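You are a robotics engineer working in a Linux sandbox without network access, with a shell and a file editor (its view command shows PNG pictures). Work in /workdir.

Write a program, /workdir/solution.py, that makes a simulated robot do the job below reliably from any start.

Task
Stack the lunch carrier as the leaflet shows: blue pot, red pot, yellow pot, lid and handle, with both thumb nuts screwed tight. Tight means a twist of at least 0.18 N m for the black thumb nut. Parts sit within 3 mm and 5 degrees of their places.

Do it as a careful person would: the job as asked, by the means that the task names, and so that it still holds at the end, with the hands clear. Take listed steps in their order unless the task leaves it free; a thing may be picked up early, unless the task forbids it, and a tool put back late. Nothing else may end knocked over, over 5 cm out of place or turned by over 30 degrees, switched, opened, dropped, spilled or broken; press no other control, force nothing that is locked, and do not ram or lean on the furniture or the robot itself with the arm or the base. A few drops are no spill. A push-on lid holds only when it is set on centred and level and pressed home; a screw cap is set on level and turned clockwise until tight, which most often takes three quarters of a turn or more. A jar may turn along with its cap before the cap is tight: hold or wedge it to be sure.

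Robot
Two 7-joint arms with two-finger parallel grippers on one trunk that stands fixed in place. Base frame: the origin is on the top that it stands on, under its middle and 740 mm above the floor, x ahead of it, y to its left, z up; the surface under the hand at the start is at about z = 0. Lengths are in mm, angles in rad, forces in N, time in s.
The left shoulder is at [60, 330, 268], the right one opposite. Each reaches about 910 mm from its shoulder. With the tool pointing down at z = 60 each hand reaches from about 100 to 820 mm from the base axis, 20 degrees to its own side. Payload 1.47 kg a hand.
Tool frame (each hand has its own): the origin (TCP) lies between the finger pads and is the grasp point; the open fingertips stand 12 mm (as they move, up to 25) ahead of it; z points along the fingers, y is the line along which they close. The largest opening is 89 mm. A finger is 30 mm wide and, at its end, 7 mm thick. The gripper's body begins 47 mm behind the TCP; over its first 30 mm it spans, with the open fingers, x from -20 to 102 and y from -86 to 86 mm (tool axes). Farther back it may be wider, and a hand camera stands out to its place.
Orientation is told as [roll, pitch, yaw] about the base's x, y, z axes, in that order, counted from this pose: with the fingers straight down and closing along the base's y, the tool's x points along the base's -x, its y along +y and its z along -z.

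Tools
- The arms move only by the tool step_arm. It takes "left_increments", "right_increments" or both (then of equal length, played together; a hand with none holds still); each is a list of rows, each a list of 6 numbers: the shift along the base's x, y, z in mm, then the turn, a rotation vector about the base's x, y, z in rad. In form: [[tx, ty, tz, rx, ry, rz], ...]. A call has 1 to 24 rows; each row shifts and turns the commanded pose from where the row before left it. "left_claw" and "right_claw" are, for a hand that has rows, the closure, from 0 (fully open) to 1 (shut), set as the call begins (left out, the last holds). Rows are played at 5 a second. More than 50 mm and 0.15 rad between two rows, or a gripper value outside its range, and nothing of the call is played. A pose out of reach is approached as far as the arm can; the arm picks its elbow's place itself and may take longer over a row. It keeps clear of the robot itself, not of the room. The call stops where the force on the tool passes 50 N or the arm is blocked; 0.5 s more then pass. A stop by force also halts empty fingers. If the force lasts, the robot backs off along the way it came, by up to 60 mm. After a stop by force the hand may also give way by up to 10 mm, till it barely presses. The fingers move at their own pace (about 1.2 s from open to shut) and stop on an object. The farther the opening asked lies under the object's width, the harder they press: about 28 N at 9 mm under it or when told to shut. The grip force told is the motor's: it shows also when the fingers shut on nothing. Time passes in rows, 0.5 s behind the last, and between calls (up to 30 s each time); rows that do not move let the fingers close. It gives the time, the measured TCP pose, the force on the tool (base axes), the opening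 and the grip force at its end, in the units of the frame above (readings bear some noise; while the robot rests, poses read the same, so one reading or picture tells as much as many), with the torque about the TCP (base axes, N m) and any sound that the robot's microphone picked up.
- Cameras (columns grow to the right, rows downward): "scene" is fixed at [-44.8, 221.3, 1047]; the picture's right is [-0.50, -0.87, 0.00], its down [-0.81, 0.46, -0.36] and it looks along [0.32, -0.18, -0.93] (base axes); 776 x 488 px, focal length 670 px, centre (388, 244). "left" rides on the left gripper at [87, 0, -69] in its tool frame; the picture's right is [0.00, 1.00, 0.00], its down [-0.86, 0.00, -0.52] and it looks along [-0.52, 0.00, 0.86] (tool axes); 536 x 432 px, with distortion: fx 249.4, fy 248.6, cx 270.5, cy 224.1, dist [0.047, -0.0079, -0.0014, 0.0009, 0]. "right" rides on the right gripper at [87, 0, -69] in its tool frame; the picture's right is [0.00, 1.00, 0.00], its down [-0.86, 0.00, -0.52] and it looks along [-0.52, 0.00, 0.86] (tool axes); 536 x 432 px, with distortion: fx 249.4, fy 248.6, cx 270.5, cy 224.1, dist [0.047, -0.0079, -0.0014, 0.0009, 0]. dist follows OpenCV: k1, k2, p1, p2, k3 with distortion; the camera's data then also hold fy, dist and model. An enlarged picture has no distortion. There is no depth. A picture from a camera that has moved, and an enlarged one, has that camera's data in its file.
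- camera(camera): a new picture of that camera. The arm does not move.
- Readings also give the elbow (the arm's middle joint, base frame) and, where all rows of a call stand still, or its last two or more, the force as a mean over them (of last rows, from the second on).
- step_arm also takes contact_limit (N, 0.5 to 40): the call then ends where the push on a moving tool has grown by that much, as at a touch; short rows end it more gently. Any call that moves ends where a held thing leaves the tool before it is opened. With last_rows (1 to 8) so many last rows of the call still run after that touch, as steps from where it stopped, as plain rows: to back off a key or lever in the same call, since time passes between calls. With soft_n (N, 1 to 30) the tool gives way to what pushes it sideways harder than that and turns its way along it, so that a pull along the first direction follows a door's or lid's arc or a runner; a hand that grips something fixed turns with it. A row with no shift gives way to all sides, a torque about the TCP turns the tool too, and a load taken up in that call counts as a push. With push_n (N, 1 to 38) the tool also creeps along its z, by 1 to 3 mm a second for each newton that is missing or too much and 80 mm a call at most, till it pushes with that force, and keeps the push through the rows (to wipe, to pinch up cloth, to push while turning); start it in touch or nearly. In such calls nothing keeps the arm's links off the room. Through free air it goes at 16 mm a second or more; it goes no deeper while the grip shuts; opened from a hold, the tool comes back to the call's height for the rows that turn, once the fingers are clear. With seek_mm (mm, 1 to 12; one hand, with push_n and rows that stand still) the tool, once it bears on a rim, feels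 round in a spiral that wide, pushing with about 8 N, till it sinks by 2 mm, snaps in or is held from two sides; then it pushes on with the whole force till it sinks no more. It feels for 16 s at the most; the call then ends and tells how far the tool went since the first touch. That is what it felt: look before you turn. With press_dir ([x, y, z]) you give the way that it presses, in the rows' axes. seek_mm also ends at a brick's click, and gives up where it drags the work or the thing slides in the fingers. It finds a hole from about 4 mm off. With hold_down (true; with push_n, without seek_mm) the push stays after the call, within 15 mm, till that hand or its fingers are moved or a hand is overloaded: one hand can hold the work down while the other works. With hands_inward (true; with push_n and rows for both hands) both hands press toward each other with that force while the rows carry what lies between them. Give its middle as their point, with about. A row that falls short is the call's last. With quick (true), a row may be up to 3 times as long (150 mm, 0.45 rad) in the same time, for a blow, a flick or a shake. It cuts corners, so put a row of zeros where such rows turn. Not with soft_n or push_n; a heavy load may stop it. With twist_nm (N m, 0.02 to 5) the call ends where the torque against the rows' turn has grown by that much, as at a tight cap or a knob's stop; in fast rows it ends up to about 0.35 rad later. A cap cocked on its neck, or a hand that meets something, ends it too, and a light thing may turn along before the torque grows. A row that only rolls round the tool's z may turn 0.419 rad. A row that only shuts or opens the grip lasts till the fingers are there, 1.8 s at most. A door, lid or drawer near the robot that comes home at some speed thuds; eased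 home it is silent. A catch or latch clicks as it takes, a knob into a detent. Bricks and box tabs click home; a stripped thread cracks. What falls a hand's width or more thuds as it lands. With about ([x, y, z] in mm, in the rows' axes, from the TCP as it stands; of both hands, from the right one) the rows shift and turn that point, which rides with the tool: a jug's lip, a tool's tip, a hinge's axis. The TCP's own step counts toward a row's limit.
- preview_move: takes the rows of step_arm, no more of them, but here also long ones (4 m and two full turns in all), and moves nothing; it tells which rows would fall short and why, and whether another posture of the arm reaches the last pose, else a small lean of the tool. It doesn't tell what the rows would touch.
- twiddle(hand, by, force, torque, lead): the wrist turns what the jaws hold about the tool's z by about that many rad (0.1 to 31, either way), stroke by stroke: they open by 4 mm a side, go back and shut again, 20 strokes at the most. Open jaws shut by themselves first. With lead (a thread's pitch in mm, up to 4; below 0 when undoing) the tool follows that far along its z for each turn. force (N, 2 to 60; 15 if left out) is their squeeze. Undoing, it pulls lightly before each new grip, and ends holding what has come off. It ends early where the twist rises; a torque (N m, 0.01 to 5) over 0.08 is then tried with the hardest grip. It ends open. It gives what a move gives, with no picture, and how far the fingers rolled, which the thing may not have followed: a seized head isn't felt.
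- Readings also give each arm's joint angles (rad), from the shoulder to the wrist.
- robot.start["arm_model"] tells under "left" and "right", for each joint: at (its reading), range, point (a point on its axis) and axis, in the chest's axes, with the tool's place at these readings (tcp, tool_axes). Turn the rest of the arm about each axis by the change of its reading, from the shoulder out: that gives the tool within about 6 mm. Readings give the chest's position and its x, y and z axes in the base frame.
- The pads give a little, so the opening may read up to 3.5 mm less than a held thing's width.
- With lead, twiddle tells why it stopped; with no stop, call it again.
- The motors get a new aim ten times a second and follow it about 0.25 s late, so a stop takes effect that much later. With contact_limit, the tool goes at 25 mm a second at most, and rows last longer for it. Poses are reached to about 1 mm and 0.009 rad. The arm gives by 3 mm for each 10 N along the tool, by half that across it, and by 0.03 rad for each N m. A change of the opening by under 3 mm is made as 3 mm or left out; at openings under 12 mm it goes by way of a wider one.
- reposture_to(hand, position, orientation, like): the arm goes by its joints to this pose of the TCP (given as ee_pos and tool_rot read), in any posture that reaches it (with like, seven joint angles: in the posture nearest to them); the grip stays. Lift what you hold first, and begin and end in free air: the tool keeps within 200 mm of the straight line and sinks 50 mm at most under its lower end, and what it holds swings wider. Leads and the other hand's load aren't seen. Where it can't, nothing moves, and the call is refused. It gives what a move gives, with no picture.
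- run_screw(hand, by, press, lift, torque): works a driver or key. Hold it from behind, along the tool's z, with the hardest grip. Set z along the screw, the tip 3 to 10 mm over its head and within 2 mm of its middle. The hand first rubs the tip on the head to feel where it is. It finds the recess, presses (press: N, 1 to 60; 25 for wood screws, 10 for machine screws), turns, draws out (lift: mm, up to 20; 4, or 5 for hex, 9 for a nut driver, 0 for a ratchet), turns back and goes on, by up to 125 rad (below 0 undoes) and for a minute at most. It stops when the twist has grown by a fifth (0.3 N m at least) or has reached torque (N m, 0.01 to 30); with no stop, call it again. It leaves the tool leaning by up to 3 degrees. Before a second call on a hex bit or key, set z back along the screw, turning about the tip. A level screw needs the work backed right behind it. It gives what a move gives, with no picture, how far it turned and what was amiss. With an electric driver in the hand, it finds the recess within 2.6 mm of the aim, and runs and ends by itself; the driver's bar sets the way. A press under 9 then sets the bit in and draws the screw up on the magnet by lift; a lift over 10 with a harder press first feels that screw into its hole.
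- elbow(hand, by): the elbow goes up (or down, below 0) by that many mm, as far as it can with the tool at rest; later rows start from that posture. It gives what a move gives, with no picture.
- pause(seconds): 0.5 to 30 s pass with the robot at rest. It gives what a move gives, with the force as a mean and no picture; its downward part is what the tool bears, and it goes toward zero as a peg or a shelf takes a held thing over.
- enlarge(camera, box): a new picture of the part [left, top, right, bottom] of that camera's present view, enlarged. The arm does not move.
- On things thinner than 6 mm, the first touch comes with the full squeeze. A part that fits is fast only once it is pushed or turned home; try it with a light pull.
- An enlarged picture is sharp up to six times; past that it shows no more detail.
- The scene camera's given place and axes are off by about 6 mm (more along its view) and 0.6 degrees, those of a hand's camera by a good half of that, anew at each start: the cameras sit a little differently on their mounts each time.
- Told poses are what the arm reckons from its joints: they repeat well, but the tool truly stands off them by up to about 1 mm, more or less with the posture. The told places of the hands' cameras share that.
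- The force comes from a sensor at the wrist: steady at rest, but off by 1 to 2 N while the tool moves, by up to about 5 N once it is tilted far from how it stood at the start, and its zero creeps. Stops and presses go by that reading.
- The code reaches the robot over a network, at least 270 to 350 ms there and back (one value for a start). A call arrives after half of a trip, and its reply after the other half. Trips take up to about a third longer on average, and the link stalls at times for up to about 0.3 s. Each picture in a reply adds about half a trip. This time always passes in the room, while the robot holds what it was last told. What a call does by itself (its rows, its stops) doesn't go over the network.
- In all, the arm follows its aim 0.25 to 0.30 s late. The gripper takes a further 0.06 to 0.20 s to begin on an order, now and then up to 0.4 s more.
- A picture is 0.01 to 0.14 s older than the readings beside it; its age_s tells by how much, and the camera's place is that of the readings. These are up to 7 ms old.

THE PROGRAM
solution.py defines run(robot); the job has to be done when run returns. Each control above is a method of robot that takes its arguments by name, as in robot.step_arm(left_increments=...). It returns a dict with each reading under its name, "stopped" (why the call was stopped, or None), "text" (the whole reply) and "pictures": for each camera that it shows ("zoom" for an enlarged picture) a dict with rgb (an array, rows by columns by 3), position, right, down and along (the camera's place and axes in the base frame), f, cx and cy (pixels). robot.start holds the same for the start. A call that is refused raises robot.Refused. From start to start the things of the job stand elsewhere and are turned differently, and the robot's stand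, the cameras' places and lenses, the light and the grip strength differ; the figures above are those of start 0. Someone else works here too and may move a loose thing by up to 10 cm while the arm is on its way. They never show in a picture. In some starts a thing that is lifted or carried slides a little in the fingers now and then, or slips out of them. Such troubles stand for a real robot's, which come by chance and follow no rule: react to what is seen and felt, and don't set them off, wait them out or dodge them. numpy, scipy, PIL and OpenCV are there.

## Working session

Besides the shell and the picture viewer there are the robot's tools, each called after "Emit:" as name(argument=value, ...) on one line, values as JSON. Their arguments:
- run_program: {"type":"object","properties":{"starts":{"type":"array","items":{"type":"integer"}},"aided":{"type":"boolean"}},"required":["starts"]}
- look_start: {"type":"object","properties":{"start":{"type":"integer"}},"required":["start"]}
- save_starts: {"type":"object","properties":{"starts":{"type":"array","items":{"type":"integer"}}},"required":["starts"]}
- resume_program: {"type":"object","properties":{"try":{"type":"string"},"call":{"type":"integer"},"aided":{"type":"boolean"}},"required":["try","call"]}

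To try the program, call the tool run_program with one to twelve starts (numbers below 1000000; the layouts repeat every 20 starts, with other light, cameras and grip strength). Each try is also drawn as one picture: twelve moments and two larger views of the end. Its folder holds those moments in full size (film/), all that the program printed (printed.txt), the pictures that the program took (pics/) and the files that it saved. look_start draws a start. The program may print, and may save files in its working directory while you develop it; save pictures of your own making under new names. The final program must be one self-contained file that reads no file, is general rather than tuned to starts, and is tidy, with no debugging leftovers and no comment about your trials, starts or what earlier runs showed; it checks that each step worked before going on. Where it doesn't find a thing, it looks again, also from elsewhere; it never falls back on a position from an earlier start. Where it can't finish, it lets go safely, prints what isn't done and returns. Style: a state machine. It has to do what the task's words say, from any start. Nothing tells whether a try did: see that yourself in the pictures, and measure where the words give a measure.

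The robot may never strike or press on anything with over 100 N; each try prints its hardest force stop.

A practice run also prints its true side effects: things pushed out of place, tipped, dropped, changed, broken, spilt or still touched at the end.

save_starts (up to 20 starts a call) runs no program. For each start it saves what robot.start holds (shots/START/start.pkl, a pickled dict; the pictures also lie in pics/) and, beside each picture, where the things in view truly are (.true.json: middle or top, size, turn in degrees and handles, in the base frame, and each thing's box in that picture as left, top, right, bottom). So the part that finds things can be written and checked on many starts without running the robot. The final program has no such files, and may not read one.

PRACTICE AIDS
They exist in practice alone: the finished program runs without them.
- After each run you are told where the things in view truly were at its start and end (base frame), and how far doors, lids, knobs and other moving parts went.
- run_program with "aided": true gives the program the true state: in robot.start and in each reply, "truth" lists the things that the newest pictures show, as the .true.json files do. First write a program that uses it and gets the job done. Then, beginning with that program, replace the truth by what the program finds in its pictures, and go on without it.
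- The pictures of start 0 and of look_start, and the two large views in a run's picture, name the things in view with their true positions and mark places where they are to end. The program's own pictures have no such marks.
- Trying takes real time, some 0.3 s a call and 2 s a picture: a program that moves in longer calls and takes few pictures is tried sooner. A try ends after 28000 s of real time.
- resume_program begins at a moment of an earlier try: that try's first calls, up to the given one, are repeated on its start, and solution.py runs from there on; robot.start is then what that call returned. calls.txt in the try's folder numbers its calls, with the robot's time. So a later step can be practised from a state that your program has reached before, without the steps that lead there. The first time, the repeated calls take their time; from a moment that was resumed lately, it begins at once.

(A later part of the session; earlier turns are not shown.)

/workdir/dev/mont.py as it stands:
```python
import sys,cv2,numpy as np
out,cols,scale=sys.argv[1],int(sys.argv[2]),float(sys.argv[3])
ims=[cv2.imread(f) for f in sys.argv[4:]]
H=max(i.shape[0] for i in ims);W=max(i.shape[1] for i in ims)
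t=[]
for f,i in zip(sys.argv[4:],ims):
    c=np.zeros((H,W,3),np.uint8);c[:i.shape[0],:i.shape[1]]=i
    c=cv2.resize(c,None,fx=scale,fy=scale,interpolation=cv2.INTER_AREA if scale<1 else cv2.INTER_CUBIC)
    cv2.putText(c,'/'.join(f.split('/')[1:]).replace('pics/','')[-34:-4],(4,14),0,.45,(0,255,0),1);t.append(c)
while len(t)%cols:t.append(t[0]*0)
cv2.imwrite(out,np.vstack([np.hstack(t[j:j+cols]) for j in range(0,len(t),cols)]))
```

```bash
cd /workdir && cat src/a_geometry.py src/b_shapes.py
```

```text
"""Stack the lunch carrier: blue pot, red pot, yellow pot, lid, handle and two thumb nuts.

Things are found and measured by fitting edge models to the hand cameras' pictures. The
camera of the carrying hand sees both the part and the rods, so that each part is aimed
relative to the rods and not by dead reckoning. A state machine takes the parts in turn.
Lengths are in mm, angles in rad, poses are 4 x 4 matrices.
"""
import math
from collections import Counter, namedtuple
from itertools import product

import cv2
import numpy as np
from scipy.spatial.transform import Rotation

# ------------------------------------------------------------------------------------ poses

inverse = np.linalg.inv
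length = np.linalg.norm
FINGERS_DOWN = np.diag([-1.0, 1.0, -1.0, 1.0])


def rigid(x=0.0, y=0.0, z=0.0, rx=0.0, ry=0.0, rz=0.0):
    """The pose with this place and this rotation vector."""
    pose = np.eye(4)
    pose[:3, :3] = Rotation.from_rotvec([rx, ry, rz]).as_matrix()
    pose[:3, 3] = x, y, z
    return pose


def numbers(pose):
    """Place and rotation vector of a pose: the inverse of rigid."""
    return np.r_[pose[:3, 3], Rotation.from_matrix(pose[:3, :3]).as_rotvec()]


def increment(start, goal):
    """Shift and turn, in the base's axes, that lead from one pose to another."""
    return np.r_[goal[:3, 3] - start[:3, 3], numbers(goal @ inverse(start))[3:]]


def apply(pose, points):
    return np.asarray(points, float) @ pose[:3, :3].T + pose[:3, 3]


def at_height(pose, z):
    return rigid(z=z - pose[2, 3]) @ pose


def wrap(angle):
    return (angle + math.pi) % math.tau - math.pi


def yaw_of(pose):
    """The turn about the vertical of a roughly upright pose."""
    return math.atan2(pose[1, 0] - pose[0, 1], pose[0, 0] + pose[1, 1])


def tilt_of(pose):
    return math.acos(min(1.0, abs(pose[2, 2])))


def levelled(pose):
    return rigid(*pose[:3, 3], rz=yaw_of(pose))


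def apart(a, b):
    """The level distance between two poses."""
    return length(a[:2, 3] - b[:2, 3])


def tool_pose(place, yaw, pitch=0.0):
    return rigid(*place, rz=yaw) @ rigid(ry=pitch) @ FINGERS_DOWN


# ----------------------------------------------------------------------------------- shapes

ROD_X = 74.0
ROD_TOP = 176.6
POT_HEIGHT = 44.0
POT_WALL = 54.0
NUT_HEIGHT = 15.0
TRAY_FLOOR = 5.0
TRAY_HALF = np.array([150.0, 130.0])
SIDES = (1, -1)


def arc(x, z, radius, count, about=0.0, half=math.pi, near=False):
    """Edge samples of a level arc: rows of point, tangent and the way it must face."""
    angle = about + half * ((2 * np.arange(count) + 1) / count - 1)
    out = np.c_[np.cos(angle), np.sin(angle), np.zeros(count)]
    return np.c_[[x, 0, z] + radius * out, np.cross([0, 0, 1], out), out * near]


def line(start, end, count, facing=(0, 0, 0)):
    """Edge samples of a straight edge."""
    way = np.subtract(end, start)
    points = start + np.outer((np.arange(count) + 0.5) / count, way)
    return np.c_[points, np.tile(np.r_[way / length(way), facing], (count, 1))]


def hidden(points, eye, solids):
    """Which points lie behind upright cylinders, given as x, y, radius, bottom, top."""
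    ray = eye - points
    rise = np.where(abs(ray[:, 2]) < 1e-6, 1e-6, ray[:, 2])
    covered = np.zeros(len(points), bool)
    for x, y, radius, bottom, top in solids:
        enter, leave = np.clip(np.sort([(z - points[:, 2]) / rise for z in (bottom, top)], 0), 0, 1)
        off = points[:, :2] - (x, y)
        nearest = np.clip(-(off * ray[:, :2]).sum(1) / (ray[:, :2] ** 2 + 1e-9).sum(1), enter, leave)
        covered |= (leave > enter) & (length(off + nearest[:, None] * ray[:, :2], axis=1) < radius)
    return covered


class Shape:
    """Edge model of a thing, with the origin under its middle and x along its length.

    top: the edges that lie in about one level plane; the thing is first sought by them.
    edges: its other sharp edges. posts: cylinders (x, radius, bottom, top, samples) that
    show an outline. solids: cylinders that hide what lies behind them.
    """

    def __init__(self, top, edges=(), posts=(), solids=(), turns=1):
        self.top = np.vstack(top)
        self.edges = np.vstack([*top, *edges])
        self.posts, self.solids, self.turns = list(posts), list(solids), turns
        self.centre = np.array([0, 0, (self.edges[:, 2].min() + self.edges[:, 2].max()) / 2])

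    def seen_from(self, eye):
        """Points and tangents of the edges that show from a place in the thing's frame."""
        edges = [self.edges]
        for x, radius, bottom, top, count in self.posts:
            bearing = math.atan2(eye[1], eye[0] - x)
            aside = math.acos(radius / max(radius, math.hypot(eye[0] - x, eye[1])))
            for angle in (bearing + aside, bearing - aside):
                foot = [x + radius * math.cos(angle), radius * math.sin(angle)]
                edges.append(line(foot + [bottom], foot + [top], count))
        points, tangents, facing = np.split(np.vstack(edges), 3, axis=1)
        sight = (eye - points) / length(eye - points, axis=1, keepdims=True)
        shows = ~facing.any(1) | ((facing * sight).sum(1) > 0.15)
        shows &= ~hidden(points, eye, self.solids)
        return points[shows], tangents[shows]


def eyelet(side, radius, bottom, top):
    """Upper edges and lower edge of a ring that goes over a rod."""
    x, outward = side * ROD_X, math.acos(side)
    return ([arc(x, top, radius, 26, outward, 2.15), arc(x, top, 4.0, 20)],
            [arc(x, bottom, radius, 14, outward, 2.15, near=True)])


def pot_shape():
    top = [arc(0, POT_HEIGHT, 55.45, 70), arc(0, POT_HEIGHT, 52.3, 70)]
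    edges, solids = [arc(0, 4.5, 56, 50, near=True)], [(0, 0, 55.0, 4.5, 43)]
    for side in SIDES:
        upper, lower = eyelet(side, 11.0, 32.5, 39.5)
        top += upper + [line([side * 57, y, 39.5], [side * 65, y, 39.5], 4) for y in (8, -8)]
        edges += lower
        solids += [(side * ROD_X, 0, 10.4, 33, 39), (side * 61, 0, 7.6, 33, 39)]
    return Shape(top, edges, [(0, 56, 6, 41, 6)], solids, turns=36)


def lid_shape():
    return Shape([arc(0, 8.1, 56, 110)], [arc(0, 30.8, 12.8, 36), arc(0, 17.5, 12.8, 24, near=True)],
                 [(0, 12.8, 19, 29, 4)], [(0, 0, 12.2, 10, 30), (0, 0, 55.4, 5, 7.6)])


def handle_shape():
    top, edges, solids = [], [], []
    for side in SIDES:
        upper, lower = eyelet(side, 11.3, 30.3, 36.1)
        top += upper + [line([side * 38, y, 35.7], [side * 64, y, 35.7], 12) for y in (9.55, -9.55)]
        edges += lower + [arc(side * ROD_X, 0, 7.8, 14, near=True)]
        edges += [line([-30, side * 9.55, 35.7], [30, side * 9.55, 35.7], 10),
                  line([-62, side * 9.55, 30.1], [62, side * 9.55, 30.1], 20, (0, side, 0))]
        edges += [line([side * x, -7, 71.3], [side * x, 7, 71.3], 7) for x in (32.0, 34.6)]
        edges += [line([side * 34.6, y, 39], [side * 34.6, y, 70], 12, (side, 0, 0)) for y in (7.7, -7.7)]
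        solids += [(side * ROD_X, 0, 10.8, 31, 35.4), (side * ROD_X, 0, 7.2, 0, 31)]
        solids += [(side * 33.3, y, 1.2, 36, 70.5) for y in np.linspace(-6, 6, 7)]
    solids += [(x, 0, 8.5, 55, 70) for x in range(-24, 25, 6)]
    solids += [(x, 0, 9.0, 31, 35) for x in range(-63, 64, 7)]
    return Shape(top, edges, [(side * ROD_X, 7.8, 1, 29, 7) for side in SIDES], solids, turns=60)


def nut_shape():
    return Shape([arc(0, NUT_HEIGHT, 13.35, 60), arc(0, NUT_HEIGHT, 3.3, 20)],
                 [arc(0, 2.0, 13.35, 30, near=True)], [(0, 13.6, 3, 14, 4)], [(0, 0, 12.6, 2, 14.5)])


def frame_shape():
    top, edges, posts = [], [], []
    for side in SIDES:
        top += [arc(0, 5.8, 60, 40, side * math.pi / 2, 1.35),
                line([side * 83.7, -10, 5.8], [side * 83.7, 10, 5.8], 7)]
        top += [line([side * 60, y, 5.8], [side * 83, y, 5.8], 8) for y in (11.4, -11.4)]
        edges += [arc(side * ROD_X, ROD_TOP, 2.0, 10)]
        posts += [(side * ROD_X, 2.9, 20, 153, 36), (side * ROD_X, 2.9, 157, 174.5, 12)]
    return Shape(top, edges, posts, [(side * ROD_X, 0, 2.6, 0, 175) for side in SIDES], turns=36)


def tray_shape():
    x, y = TRAY_HALF
    top = [line([18 - x, side * y, 12], [x - 18, side * y, 12], 40) for side in SIDES]
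    top += [line([side * x, 18 - y, 12], [side * x, y - 18, 12], 36) for side in SIDES]
    return Shape(top, turns=90)


POT, LID, HANDLE, NUT = pot_shape(), lid_shape(), handle_shape(), nut_shape()
FRAME, TRAY = frame_shape(), tray_shape()
```

```bash
cd /workdir && cat src/c_vision.py
```

```text
# ----------------------------------------------------------------------------------- vision

EDGE_BINS = 12
Fit = namedtuple("Fit", "pose score shown")


class EdgeMap:
    """Thin edges of a picture, sorted by their direction, for matching a model against."""

    def __init__(self, image):
        gx, gy = (cv2.Sobel(image, cv2.CV_32F, dx, 1 - dx, scale=0.25) for dx in (1, 0))
        xx, yy, xy = (gx * gx).sum(2), (gy * gy).sum(2), (gx * gy).sum(2)
        angle = 0.5 * np.arctan2(2 * xy, xx - yy)
        size = np.sqrt(0.5 * (xx + yy + np.hypot(xx - yy, 2 * xy)))
        rows, columns = np.indices(size.shape, np.float32)
        strength = edge_strength(size, image.mean(2))
        for side in SIDES:
            strength *= size >= cv2.remap(size, columns + side * np.cos(angle), rows + side * np.sin(angle),
                                          cv2.INTER_LINEAR)
        bins = np.arange(EDGE_BINS, dtype=np.float32)[:, None, None] * math.pi / EDGE_BINS
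        self.thin = strength * np.exp(4 * (np.cos(2 * (angle - bins)) - 1))
        self.widened = {}

    def within(self, pixels):
        """The edges widened by so many pixels; clutter, with edges of all directions, counts less."""
        pixels = 1.4 ** round(math.log(max(pixels, 1.0), 1.4))
        if pixels not in self.widened:
            wide = np.minimum(1, [cv2.GaussianBlur(m, (0, 0), pixels) * 2.5 * pixels for m in self.thin])
            self.widened[pixels] = wide - 0.7 * wide.mean(0)
        return self.widened[pixels]


def edge_strength(gradient, brightness):
    contrast = (gradient / (brightness + 30)) ** 2
    return contrast / (contrast + 0.06 ** 2)


def direction_bins(tangents):
    normal = np.arctan2(tangents[..., 0], -tangents[..., 1])
    return np.round(normal * EDGE_BINS / math.pi).astype(int) % EDGE_BINS


def sample(image, pixels):
    pixels = pixels.astype(np.float32)
    return cv2.remap(image, pixels[..., 0], pixels[..., 1], cv2.INTER_LINEAR, borderMode=cv2.BORDER_REPLICATE)


class View:
    """A picture free of distortion, its camera's pose, and the solids that block the sight."""

    def __init__(self, picture, camera, blockers=()):
        self.image = cv2.GaussianBlur(picture["rgb"].astype(np.float32), (0, 0), 0.9)
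        self.camera, self.blockers = camera, list(blockers)
        self.focal = picture["f"]
        self.centre = np.array([picture["cx"], picture["cy"]]) - 0.5
        self.limit = np.array(self.image.shape[1::-1]) - 1
        self.edges = EdgeMap(self.image)

    def pixels(self, local):
        """Where points in the camera's frame show."""
        return self.focal * local[..., :2] / np.maximum(local[..., 2:], 1.0) + self.centre

    def shows(self, points, blockers=()):
        """Which points of the base frame lie in the picture and in clear sight."""
        pixels = self.pixels(apply(inverse(self.camera), points))
        clear = ((pixels > 3) & (pixels < self.limit - 3)).all(1)
        for pose, solids in [*self.blockers, *blockers]:
            back = inverse(pose)
            clear &= ~hidden(apply(back, points), apply(back, self.camera[:3, 3]), solids)
        return clear

    def colours(self, points):
        return sample(self.image, self.pixels(apply(inverse(self.camera), points))[None])[0]

    def outline(self, shape, pose, blockers, camera=None):
        """The shape's edges in sight: points in its frame and the camera's, tangents in the picture."""
        to_camera = inverse(self.camera if camera is None else camera) @ pose
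        points, tangents = shape.seen_from(inverse(to_camera)[:3, 3])
        clear = self.shows(apply(pose, points), blockers)
        local, way = apply(to_camera, points[clear]), tangents[clear] @ to_camera[:3, :3].T
        flat = way[:, :2] - local[:, :2] / local[:, 2:] * way[:, 2:]
        return points[clear], local, flat / (length(flat, axis=1, keepdims=True) + 1e-9)

    def agreement(self, shape, pose, trials, tolerance, blockers=()):
        """For each trial change of the pose, how well each edge sample lies on a picture's edge."""
        points, local, tangents = self.outline(shape, pose, blockers)
        if not len(points):
            return np.zeros((len(trials), 0))
        to_camera = inverse(self.camera) @ pose
        axes = (to_camera[:3, :3] @ Rotation.from_rotvec(trials[:, 3:]).as_matrix()).astype(np.float32)
        places = apply(to_camera, shape.centre + trials[:, :3]).astype(np.float32)
        moved = (points - shape.centre).astype(np.float32) @ axes.transpose(0, 2, 1) + places[:, None]
        pixels = np.clip(self.pixels(moved) + 0.5, 0, self.limit).astype(int)
        edges = self.edges.within(tolerance * self.focal / np.median(local[:, 2]))
        return edges[direction_bins(tangents), pixels[..., 1], pixels[..., 0]]

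    def edge_offsets(self, local, tangents, reach):
        """How many pixels across each sample the nearest good edge lies, and a weight for it."""
        normals = np.c_[-tangents[:, 1], tangents[:, 0]]
        steps = np.arange(-int(3 * reach) - 3, int(3 * reach) + 4)
        across = self.pixels(local)[:, None] + steps[:, None] * normals[:, None]
        profile = sum(sample(self.image, across + along * tangents[:, None]) for along in (-1.5, 0, 1.5)) / 3
        slope = length(profile[:, 2:] - profile[:, :-2], axis=2)
        before, here, after = slope[:, :-2], slope[:, 1:-1], slope[:, 2:]
        peaks = edge_strength(here / 2, profile[:, 2:-2].mean(2)) * ((here >= before) & (here > after))
        offsets = steps[2:-2] + np.clip(0.5 * (before - after) / np.minimum(before - 2 * here + after, -1e-6), -1, 1)
        weights = peaks * np.exp(-0.5 * (offsets / reach) ** 2)
        best = np.arange(len(local)), weights.argmax(1)
        return normals, offsets[best], weights[best] / reach ** 2


def nudged(shape, pose, change):
    """The pose changed by a shift and a turn about the shape's centre, in its own axes."""
    return pose @ rigid(*shape.centre) @ rigid(*change) @ rigid(*-shape.centre)


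def assess(shape, views, pose, blockers=(), tolerance=0.5):
    found = np.hstack([view.agreement(shape, pose, np.zeros((1, 6)), tolerance, blockers) for view in views])
    return Fit(pose, found.mean() if found.size else 0.0, found.size)


def search(shape, views, pose, spread, blockers=()):
    """Random search, from coarse to fine, for the pose that suits the pictures best."""
    random = np.random.default_rng(0)
    spread = np.asarray(spread, float)
    travel = max(spread[:3].max(), spread[3:].max() * length(shape.edges[:, :2], axis=1).max())
    scale = 1.0
    while scale * travel > 0.5:
        trials = np.vstack([np.zeros(6), random.normal(size=(1500, 6)) * spread * scale])
        tolerance = max(0.45, 0.25 * scale * travel)
        found = sum(view.agreement(shape, pose, trials, tolerance, blockers).sum(1) for view in views)
        pose = nudged(shape, pose, trials[found.argmax()])
        scale *= 0.65
    return pose


def refine(shape, views, pose, prior, spread, blockers=(), mount_spread=None, first_cameras=None):
    """Least squares on the edges, held to a prior pose by the spread.

    With mount_spread, an error of the camera's mount, common to all views, is fitted too.
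    Gives the pose and that error.
    """
    wobble = [0.12] * 3 + [0.0003] * 3
    spreads = np.r_[spread, np.full(6, 1e-6) if mount_spread is None else mount_spread, wobble * len(views)]
    state = np.zeros((2 + len(views), 6))
    centred = rigid(*shape.centre)
    state[0] = numbers(inverse(prior @ centred) @ pose @ centred)
    for index, camera in enumerate(first_cameras or ()):
        state[2 + index] = numbers(inverse(views[index].camera) @ camera)
    for reach in (0.9, 0.7, 0.55, 0.45, 0.35, 0.3, 0.25, 0.25):
        pose = nudged(shape, prior, state[0])
        normal, pull = np.diag(spreads ** -2.0), -state.ravel() * spreads ** -2.0
        for index, view in enumerate(views):
            camera = view.camera @ rigid(*(state[1] + state[2 + index]))
            points, local, tangents = view.outline(shape, pose, blockers, camera)
            if not len(points):
                continue
            pixels = max(1.0, reach * view.focal / np.median(local[:, 2]))
            normals, offsets, weights = view.edge_offsets(local, tangents, pixels)
            gain = np.c_[normals, -(normals * local[:, :2]).sum(1) / local[:, 2]] * view.focal / local[:, 2:]
            own = gain @ camera[:3, :3].T @ pose[:3, :3]
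            slopes = np.zeros((len(points), *state.shape))
            slopes[:, 0] = np.c_[own, np.cross(points - shape.centre, own)]
            slopes[:, 1] = slopes[:, 2 + index] = -np.c_[gain, np.cross(local, gain)]
            slopes = slopes.reshape(len(points), -1)
            normal += slopes.T @ (slopes * weights[:, None])
            pull += slopes.T @ (weights * offsets)
        state += np.linalg.solve(normal, pull).reshape(state.shape)
    return nudged(shape, prior, state[0]), state[1]


def measure(shape, views, guess, spread, blockers=()):
    """Fit a shape to pictures, from a guess that is off by about the spread."""
    pose = search(shape, views, guess, spread, blockers)
    pose, _ = refine(shape, views, pose, guess, spread, blockers)
    return assess(shape, views, pose, blockers)


def standing(off, turned, height=3.0):
    """The spread of a thing that stands on a level surface."""
    return np.array([off, off, height, 0.002, 0.002, turned])


def candidates(shape, view, foot, count):
    """The likeliest poses of a shape that stands at this height anywhere in the picture."""
    cell, half = 1.5, 240
    level = foot + np.median(shape.top[:, 2])
    eye, along = view.camera[:3, 3], view.camera[:3, 2]
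    corner = (eye + along * (level - eye[2]) / along[2])[:2] - cell * half
    rows, columns = np.indices((2 * half, 2 * half))
    ground = np.dstack([corner[0] + cell * columns, corner[1] + cell * rows, np.full(rows.shape, level)])
    pixels = view.pixels(apply(inverse(view.camera), ground))
    inside = ((pixels > 2) & (pixels < view.limit - 2)).all(2)
    margin = int(length(shape.top[:, :2], axis=1).max() / cell) + 2
    edges = EdgeMap(sample(view.image, pixels)).within(1.4) * inside
    edges = np.pad(edges, ((0, 0), (margin, margin), (margin, margin)))
    best, best_yaw = np.full((half, half), -1.0), np.zeros((half, half))
    for yaw in np.arange(shape.turns) * math.pi / shape.turns:
        turn = rigid(rz=yaw)
        cells = np.round(apply(turn, shape.top[:, :3])[:, :2] / cell).astype(int) + margin
        votes = sum(edges[direction, v:v + 2 * half:2, u:u + 2 * half:2]
                    for (u, v), direction in zip(cells, direction_bins(apply(turn, shape.top[:, 3:6]))))
        best_yaw[votes > best] = yaw
        best = np.maximum(best, votes)
    poses = []
    for _ in range(count):
        row, column = np.unravel_index(best.argmax(), best.shape)
        poses.append(rigid(*ground[2 * row, 2 * column, :2], foot, rz=best_yaw[row, column]))
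        best[max(0, row - 6):row + 7, max(0, column - 6):column + 7] = -1
    return poses
```

```bash
cd /workdir && cat src/d_arm.py && cat dev/t_survey.py && cat dev/survey_solution.py | tail -70; ls runs dev
```

```text
# ------------------------------------------------------------------------------------- arms

CAMERA_MOUNT = np.array([[0, -0.8557, -0.5174, 86.9], [1, 0, 0, 0], [0, -0.5174, 0.8557, -69.8], [0, 0, 0, 1]])
WIDEST = 89.0
TRAVEL_HEIGHT = 300.0


class Setback(Exception):
    """A step did not work out."""


def closure(opening):
    return float(np.clip(1 - opening / WIDEST, 0, 1))


def fingertip(opening):
    """How far the fingertips stand ahead of the TCP."""
    return float(np.interp(opening, [0, 25, 50, 70, WIDEST], [25, 24.5, 22, 18, 12]))


class Arm:
    """One arm with its gripper and its camera."""

    def __init__(self, robot, name):
        self.robot, self.name = robot, name
        self.side = 1 if name == "left" else -1
        self.shoulder = np.array(robot.start["arm_model"][name]["point"][0][:2])
        lens = robot.start["pictures"][name]
        self.focal, self.centre = lens["f"], np.array([lens["cx"], lens["cy"]])
        self.frame_size = np.array(lens["rgb"].shape[1::-1])
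        self.mount_error = np.eye(4)
        self.calibrated = False
        self.camera_offsets = []
        self.aim = None
        self.take(robot.start)

    def take(self, reply):
        """Keep a reply's readings. The aim follows the tool where a move was cut short."""
        roll, pitch, yaw = reply[f"{self.name}_tool_rot"]
        self.pose = rigid(*reply[f"{self.name}_ee_pos"], rz=yaw) @ rigid(ry=pitch) @ rigid(rx=roll) @ FINGERS_DOWN
        self.opening = reply[f"{self.name}_opening"]
        self.force = np.array(reply[f"{self.name}_force"])
        self.wrist = reply[f"{self.name}_joint angles"][6]
        if self.aim is None or reply["stopped"] or not self.is_at(self.aim):
            self.aim = self.pose
        return reply

    def is_at(self, goal):
        error = increment(self.pose, goal)
        return length(error[:3]) < 3.5 and length(error[3:]) < 0.025

    def azimuth(self, pose):
        return math.atan2(*(pose[:2, 3] - self.shoulder)[::-1])

    def wrist_at(self, pose):
        """About where the last joint stands at a pose; its range ends a little short of pi."""
        return wrap(self.side * (yaw_of(pose @ FINGERS_DOWN) - self.azimuth(pose)) - math.pi)

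    def rows(self, waypoints, step):
        """Rows along straight lines, turning the way round that the wrist's range allows."""
        rows, start, wrist = [], self.aim, self.wrist
        for goal in waypoints:
            ends = [pose @ FINGERS_DOWN for pose in (start, goal)]
            yaws = [yaw_of(pose) for pose in ends]
            leans = [numbers(rigid(rz=-yaw) @ pose)[3:] for yaw, pose in zip(yaws, ends)]
            turn, sweep = wrap(yaws[1] - yaws[0]), self.azimuth(goal) - self.azimuth(start)
            if abs(wrist + self.side * (turn - sweep)) > math.pi + 0.25 and abs(turn) > 0.3:
                turn -= math.copysign(math.tau, turn)
            wrist += self.side * (turn - sweep)
            shift, lean = goal[:3, 3] - start[:3, 3], leans[1] - leans[0]
            count = math.ceil(max(length(shift) / step, math.hypot(turn, length(lean)) / 0.14, 1))
            poses = [rigid(*(start[:3, 3] + part * shift), rz=yaws[0] + part * turn)
                     @ rigid(0, 0, 0, *(leans[0] + part * lean)) for part in np.linspace(0, 1, count + 1)]
            rows += [increment(a, b).tolist() for a, b in zip(poses, poses[1:])]
            start = goal
        return rows

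    def play(self, rows, opening=None, **options):
        """Play rows; tells whether they ran to their end."""
        if opening is not None:
            options[f"{self.name}_claw"] = closure(opening)
        for first in range(0, len(rows), 24):
            for row in rows[first:first + 24]:
                self.aim = rigid(*(self.aim[:3, 3] + row[:3]), *row[3:]) @ rigid(*-self.aim[:3, 3]) @ self.aim
            reply = self.robot.step_arm(**{f"{self.name}_increments": rows[first:first + 24]}, **options)
            if self.take(reply)["stopped"]:
                return False
        return True

    def move(self, *waypoints, step=45.0, opening=None, **options):
        """Go through the waypoints; tells whether the tool got to the last."""
        return self.play(self.rows(waypoints, step), opening, **options) and self.is_at(waypoints[-1])

    def route(self, goal, height=TRAVEL_HEIGHT):
        """Waypoints that lead to a pose over everything on the table."""
        return [at_height(self.aim, max(height, self.aim[2, 3])), at_height(goal, max(height, goal[2, 3])), goal]

    def grip(self, opening):
        self.play([[0.0] * 6], opening)

    def finger_solids(self):
        """The fingers as cylinders that block the camera's sight, with their pose."""
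        half, tip = self.opening / 2, fingertip(self.opening)
        solids = [(x, side * (half + 6), 9.0, -20, tip + 2) for side in SIDES for x in (-9, 0, 9)]
        solids += [(x, side * (half + 15), 15.0, -45, 6) for side in SIDES for x in (-6, 6)]
        solids += [(0, side * y, 20.0, -60, -22) for side in SIDES for y in (20, 40, 60)]
        return self.pose, solids

    def camera(self):
        return self.pose @ CAMERA_MOUNT @ self.mount_error

    def viewpoint(self, target, yaw, pitch, distance):
        """The tool's pose from which the camera sees a point, just clear of the fingers."""
        sight = CAMERA_MOUNT[:3, 3] + distance * np.array([-0.40, 0, 0.917])
        return rigid(*target) @ tool_pose((0, 0, 0), yaw, pitch) @ rigid(*-sight)

    def picture(self, box):
        """A view of a part of the camera's field, placed in the frame that the arm moves in."""
        picture = self.robot.enlarge(camera=self.name, box=[int(edge) for edge in box])["pictures"]["zoom"]
        told = np.eye(4)
        axes = np.c_[picture["right"], picture["down"], picture["along"]]
        told[:3, :3], told[:3, 3] = Rotation.from_matrix(axes).as_matrix(), picture["position"]
        if not self.calibrated:
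            self.camera_offsets.append(told[:3, 3] - (self.pose @ CAMERA_MOUNT)[:3, 3])
        return View(picture, told @ self.mount_error, [self.finger_solids()])

    def look(self, points, margin=12.0):
        """A view that just takes in these points and a margin round them."""
        local = apply(inverse(self.camera()), points)
        depth = np.maximum(local[:, 2:], 20.0)
        low, high = (self.centre + self.focal * (local[:, :2] + side * margin) / depth for side in (-1, 1))
        low, high = np.clip(low.min(0), 0, self.frame_size), np.clip(high.max(0), 0, self.frame_size)
        half = self.frame_size / 2 * np.clip(((high - low) / self.frame_size).max(), 1 / 6, 1)
        middle = np.clip((low + high) / 2, half, self.frame_size - half)
        return self.picture(np.r_[middle - half, middle + half])


import sys,glob,pickle,time; sys.path.insert(0,'dev')
from lib import *
names={'frame':(FRAME,0,(0,)),'blue':(POT,2.5,(1,)),'yellow':(POT,2.5,(1,)),'red':(POT,2.5,(3,)),'lid':(LID,2.5,(3,)),'handle':(HANDLE,2.5,(3,)),'nut':(NUT,2.5,(2,)),'tray':(TRAY,0,(3,))}
res={}
for f in sorted(glob.glob('runs/*/survey.pkl')):
    S=pickle.load(open(f,'rb')); V=[View(v['pic'],v['cam'],v['block']) for v in S['views']]
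    for n,(sh,foot,vi) in names.items():
        if len(sys.argv)>1 and n not in sys.argv[1:]: continue
        T=[t for t in S['truth'] if n in t['name'] and (n!='tray' or t['centre'][1]<100)]
        same=[t for t in S['truth'] if 'pot' in t['name'] and 'lid' not in t['name']] if sh is POT else T
        v=V[vi[0]]; t0=time.time()
        C=[measure(sh,[v],c,standing(2.5,.04)) for c in candidates(sh,v,foot,6)]
        dt=time.time()-t0
        for t in T:
            d=[length(c.pose[:2,3]-t['centre'][:2]) for c in C]; k=int(np.argmin(d))
            false=[c.score for c in C if min(length(c.pose[:2,3]-q['centre'][:2]) for q in same)>12]
            res.setdefault(n,[]).append((int(f.split('start')[1][:2]),k,d[k],np.degrees(wrap(2*(yaw_of(C[k].pose)-np.radians(t['yaw'])))/2)*(sh.turns>1),C[k].score,max(false+[0]),dt))
for n,r in res.items():
    r=np.array(r); ok=r[:,2]<10
    print(n,'missed',r[~ok,0],'maxrank',r[ok,1].max(),'err %.1f/%.1f'%(np.median(r[ok,2]),r[ok,2].max()),'yaw %.1f'%abs(r[ok,3]).max(),'score min/med %.2f %.2f'%(r[ok,4].min(),np.median(r[ok,4])),'false med/max %.2f %.2f'%(np.median(r[:,5]),r[:,5].max()),'t %.1f'%r[:,6].mean())

    def route(self, goal, height=TRAVEL_HEIGHT):
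        """Waypoints that lead to a pose over everything on the table."""
        return [at_height(self.aim, max(height, self.aim[2, 3])), at_height(goal, max(height, goal[2, 3])), goal]

    def grip(self, opening):
        self.play([[0.0] * 6], opening)

    def finger_solids(self):
        """The fingers as cylinders that block the camera's sight, with their pose."""
        half, tip = self.opening / 2, fingertip(self.opening)
        solids = [(x, side * (half + 6), 9.0, -20, tip + 2) for side in SIDES for x in (-9, 0, 9)]
        solids += [(x, side * (half + 15), 15.0, -45, 6) for side in SIDES for x in (-6, 6)]
        solids += [(0, side * y, 20.0, -60, -22) for side in SIDES for y in (20, 40, 60)]
        return self.pose, solids

    def camera(self):
        return self.pose @ CAMERA_MOUNT @ self.mount_error

    def viewpoint(self, target, yaw, pitch, distance):
        """The tool's pose from which the camera sees a point, just clear of the fingers."""
        sight = CAMERA_MOUNT[:3, 3] + distance * np.array([-0.40, 0, 0.917])
        return rigid(*target) @ tool_pose((0, 0, 0), yaw, pitch) @ rigid(*-sight)

    def picture(self, box):
        """A view of a part of the camera's field, placed in the frame that the arm moves in."""
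        picture = self.robot.enlarge(camera=self.name, box=[int(edge) for edge in box])["pictures"]["zoom"]
        told = np.eye(4)
        axes = np.c_[picture["right"], picture["down"], picture["along"]]
        told[:3, :3], told[:3, 3] = Rotation.from_matrix(axes).as_matrix(), picture["position"]
        if not self.calibrated:
            self.camera_offsets.append(told[:3, 3] - (self.pose @ CAMERA_MOUNT)[:3, 3])
        return View(picture, told @ self.mount_error, [self.finger_solids()])

    def look(self, points, margin=12.0):
        """A view that just takes in these points and a margin round them."""
        local = apply(inverse(self.camera()), points)
        depth = np.maximum(local[:, 2:], 20.0)
        low, high = (self.centre + self.focal * (local[:, :2] + side * margin) / depth for side in (-1, 1))
        low, high = np.clip(low.min(0), 0, self.frame_size), np.clip(high.max(0), 0, self.frame_size)
        half = self.frame_size / 2 * np.clip(((high - low) / self.frame_size).max(), 1 / 6, 1)
        middle = np.clip((low + high) / 2, half, self.frame_size - half)
        return self.picture(np.r_[middle - half, middle + half])


import pickle
def run(robot):
    out=dict(views=[],cal={}); truth={}
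    orig=robot.enlarge; last={}
    def enl(**k):
        r=orig(**k); last['p']=r['pictures']['zoom']
        for t in r['truth']: truth[(t['name'],tuple(t['centre']))]=t
        return r
    robot.enlarge=enl
    arms={n:Arm(robot,n) for n in('left','right')}
    for n,sts,nm in (('left',[(370,150),(350,430)],'blue'),('right',[(190,-170),(380,-140)],'red')):
        a=arms[n]
        for x,y in sts:
            ok=a.move(*a.route(a.viewpoint((x,y,0),a.side*0.0+(0.3 if n=='left' and y>300 else 0),0.35,420)))
            v=a.picture([70,0,466,320]); out['views'].append(dict(pic=last['p'],cam=v.camera,block=v.blockers,hand=n))
            ok or print("short",n,x,y)
        t=[t for t in truth.values() if nm in t['name']][0]; P=rigid(*t['centre'][:2],t['foot_top_z'][0],rz=np.radians(t['yaw']))
        az=a.azimuth(P); V=[]
        for w,pitch,dist in ((0.5,0.4,260),(1.7,-0.1,200),(2.9,0.4,200),(4.2,0.0,260)):
            ok=a.move(a.viewpoint(apply(P,POT.centre),az+a.side*w,pitch,dist))
            v=a.look(apply(P,POT.edges[:,:3]),16); V.append(dict(pic=last['p'],cam=v.camera,block=v.blockers,tool=a.pose))
            ok or print("short",n,w)
        out['cal'][n]=(P,V)
    out['truth']=list(truth.values())
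    pickle.dump(out,open('survey.pkl','wb'))
dev:
base0.py
geo.py
lib.py
mont.py
montage.py
survey_solution.py
t_survey.py

runs:
002_start1
003_start0
004_start9
005_start8
006_start12
007_start0
008_start0
009_start20
009_start21
010_start22
010_start23
010_start24
010_start25
010_start26
010_start27
010_start28
010_start29
010_start30
011_start31
011_start32
011_start33
011_start34
011_start35
011_start36
011_start37
011_start38
011_start39
```

View /workdir/start0/pics/000_scene.png

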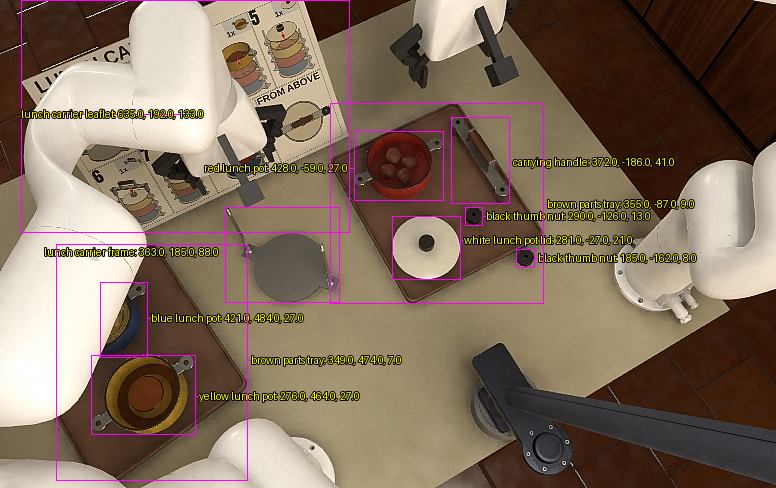

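```bash
cd /workdir && ls runs/009_start20 runs/009_start20/pics && python dev/mont.py /tmp/m.png 4 0.7 $(ls runs/009_start20/pics/*zoom*.png | head -12) && python -c "
import pickle
S=pickle.load(open('runs/009_start20/survey.pkl','rb'))
for t in S['truth']: print(t)
"
```

```text
runs/009_start20:
calls.txt
film
film.png
pics
printed.txt
solution.py
survey.pkl

runs/009_start20/pics:
000_left.json
000_left.png
000_right.json
000_right.png
000_scene.json
000_scene.png
002_zoom.json
002_zoom.png
005_zoom.json
005_zoom.png
007_zoom.json
007_zoom.png
010_zoom.json
010_zoom.png
012_zoom.json
012_zoom.png
015_zoom.json
015_zoom.png
017_zoom.json
017_zoom.png
020_zoom.json
020_zoom.png
022_zoom.json
022_zoom.png
025_zoom.json
025_zoom.png
027_zoom.json
027_zoom.png
030_zoom.json
030_zoom.png
{'name': 'lunch carrier frame', 'centre': [363.0, 185.0, 88.0], 'size': [168.0, 120.0, 176.0], 'yaw': -141.0, 'tilt': 0, 'foot_top_z': [0.0, 177.0]}
{'name': 'blue lunch pot', 'centre': [421.0, 484.0, 27.0], 'size': [170.0, 112.0, 44.0], 'yaw': -82.0, 'tilt': 0, 'foot_top_z': [5.0, 49.0]}
{'name': 'red lunch pot', 'centre': [428.0, -59.0, 27.0], 'size': [170.0, 112.0, 44.0], 'yaw': -91.0, 'tilt': 0, 'foot_top_z': [5.0, 49.0]}
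{'name': 'yellow lunch pot', 'centre': [276.0, 464.0, 27.0], 'size': [170.0, 112.0, 44.0], 'yaw': -82.0, 'tilt': 0, 'foot_top_z': [5.0, 49.0]}
{'name': 'white lunch pot lid', 'centre': [281.0, -27.0, 21.0], 'size': [112.0, 112.0, 32.0], 'yaw': -91.0, 'tilt': 0, 'foot_top_z': [5.0, 37.0]}
{'name': 'carrying handle', 'centre': [372.0, -186.0, 41.0], 'size': [171.0, 23.0, 72.0], 'yaw': -1.0, 'tilt': 0, 'foot_top_z': [5.0, 77.0]}
{'name': 'black thumb nut', 'centre': [185.0, -162.0, 8.0], 'size': [28.0, 28.0, 15.0], 'yaw': -170.0, 'tilt': 0, 'foot_top_z': [0.0, 15.0]}
{'name': 'black thumb nut', 'centre': [290.0, -126.0, 13.0], 'size': [28.0, 28.0, 15.0], 'yaw': 79.0, 'tilt': 0, 'foot_top_z': [5.0, 20.0]}
{'name': 'brown parts tray', 'centre': [355.0, -87.0, 9.0], 'size': [260.0, 300.0, 17.0], 'yaw': -91.0, 'tilt': 0, 'foot_top_z': [0.0, 17.0]}
{'name': 'lunch carrier leaflet', 'centre': [635.0, 192.0, 133.0], 'size': [420.0, 193.0, 265.0], 'yaw': -91.0, 'tilt': 0, 'foot_top_z': [0.0, 265.0]}
{'name': 'brown parts tray', 'centre': [349.0, 474.0, 7.0], 'size': [260.0, 300.0, 13.0], 'yaw': -82.0, 'tilt': 0, 'foot_top_z': [0.0, 13.0]}
```

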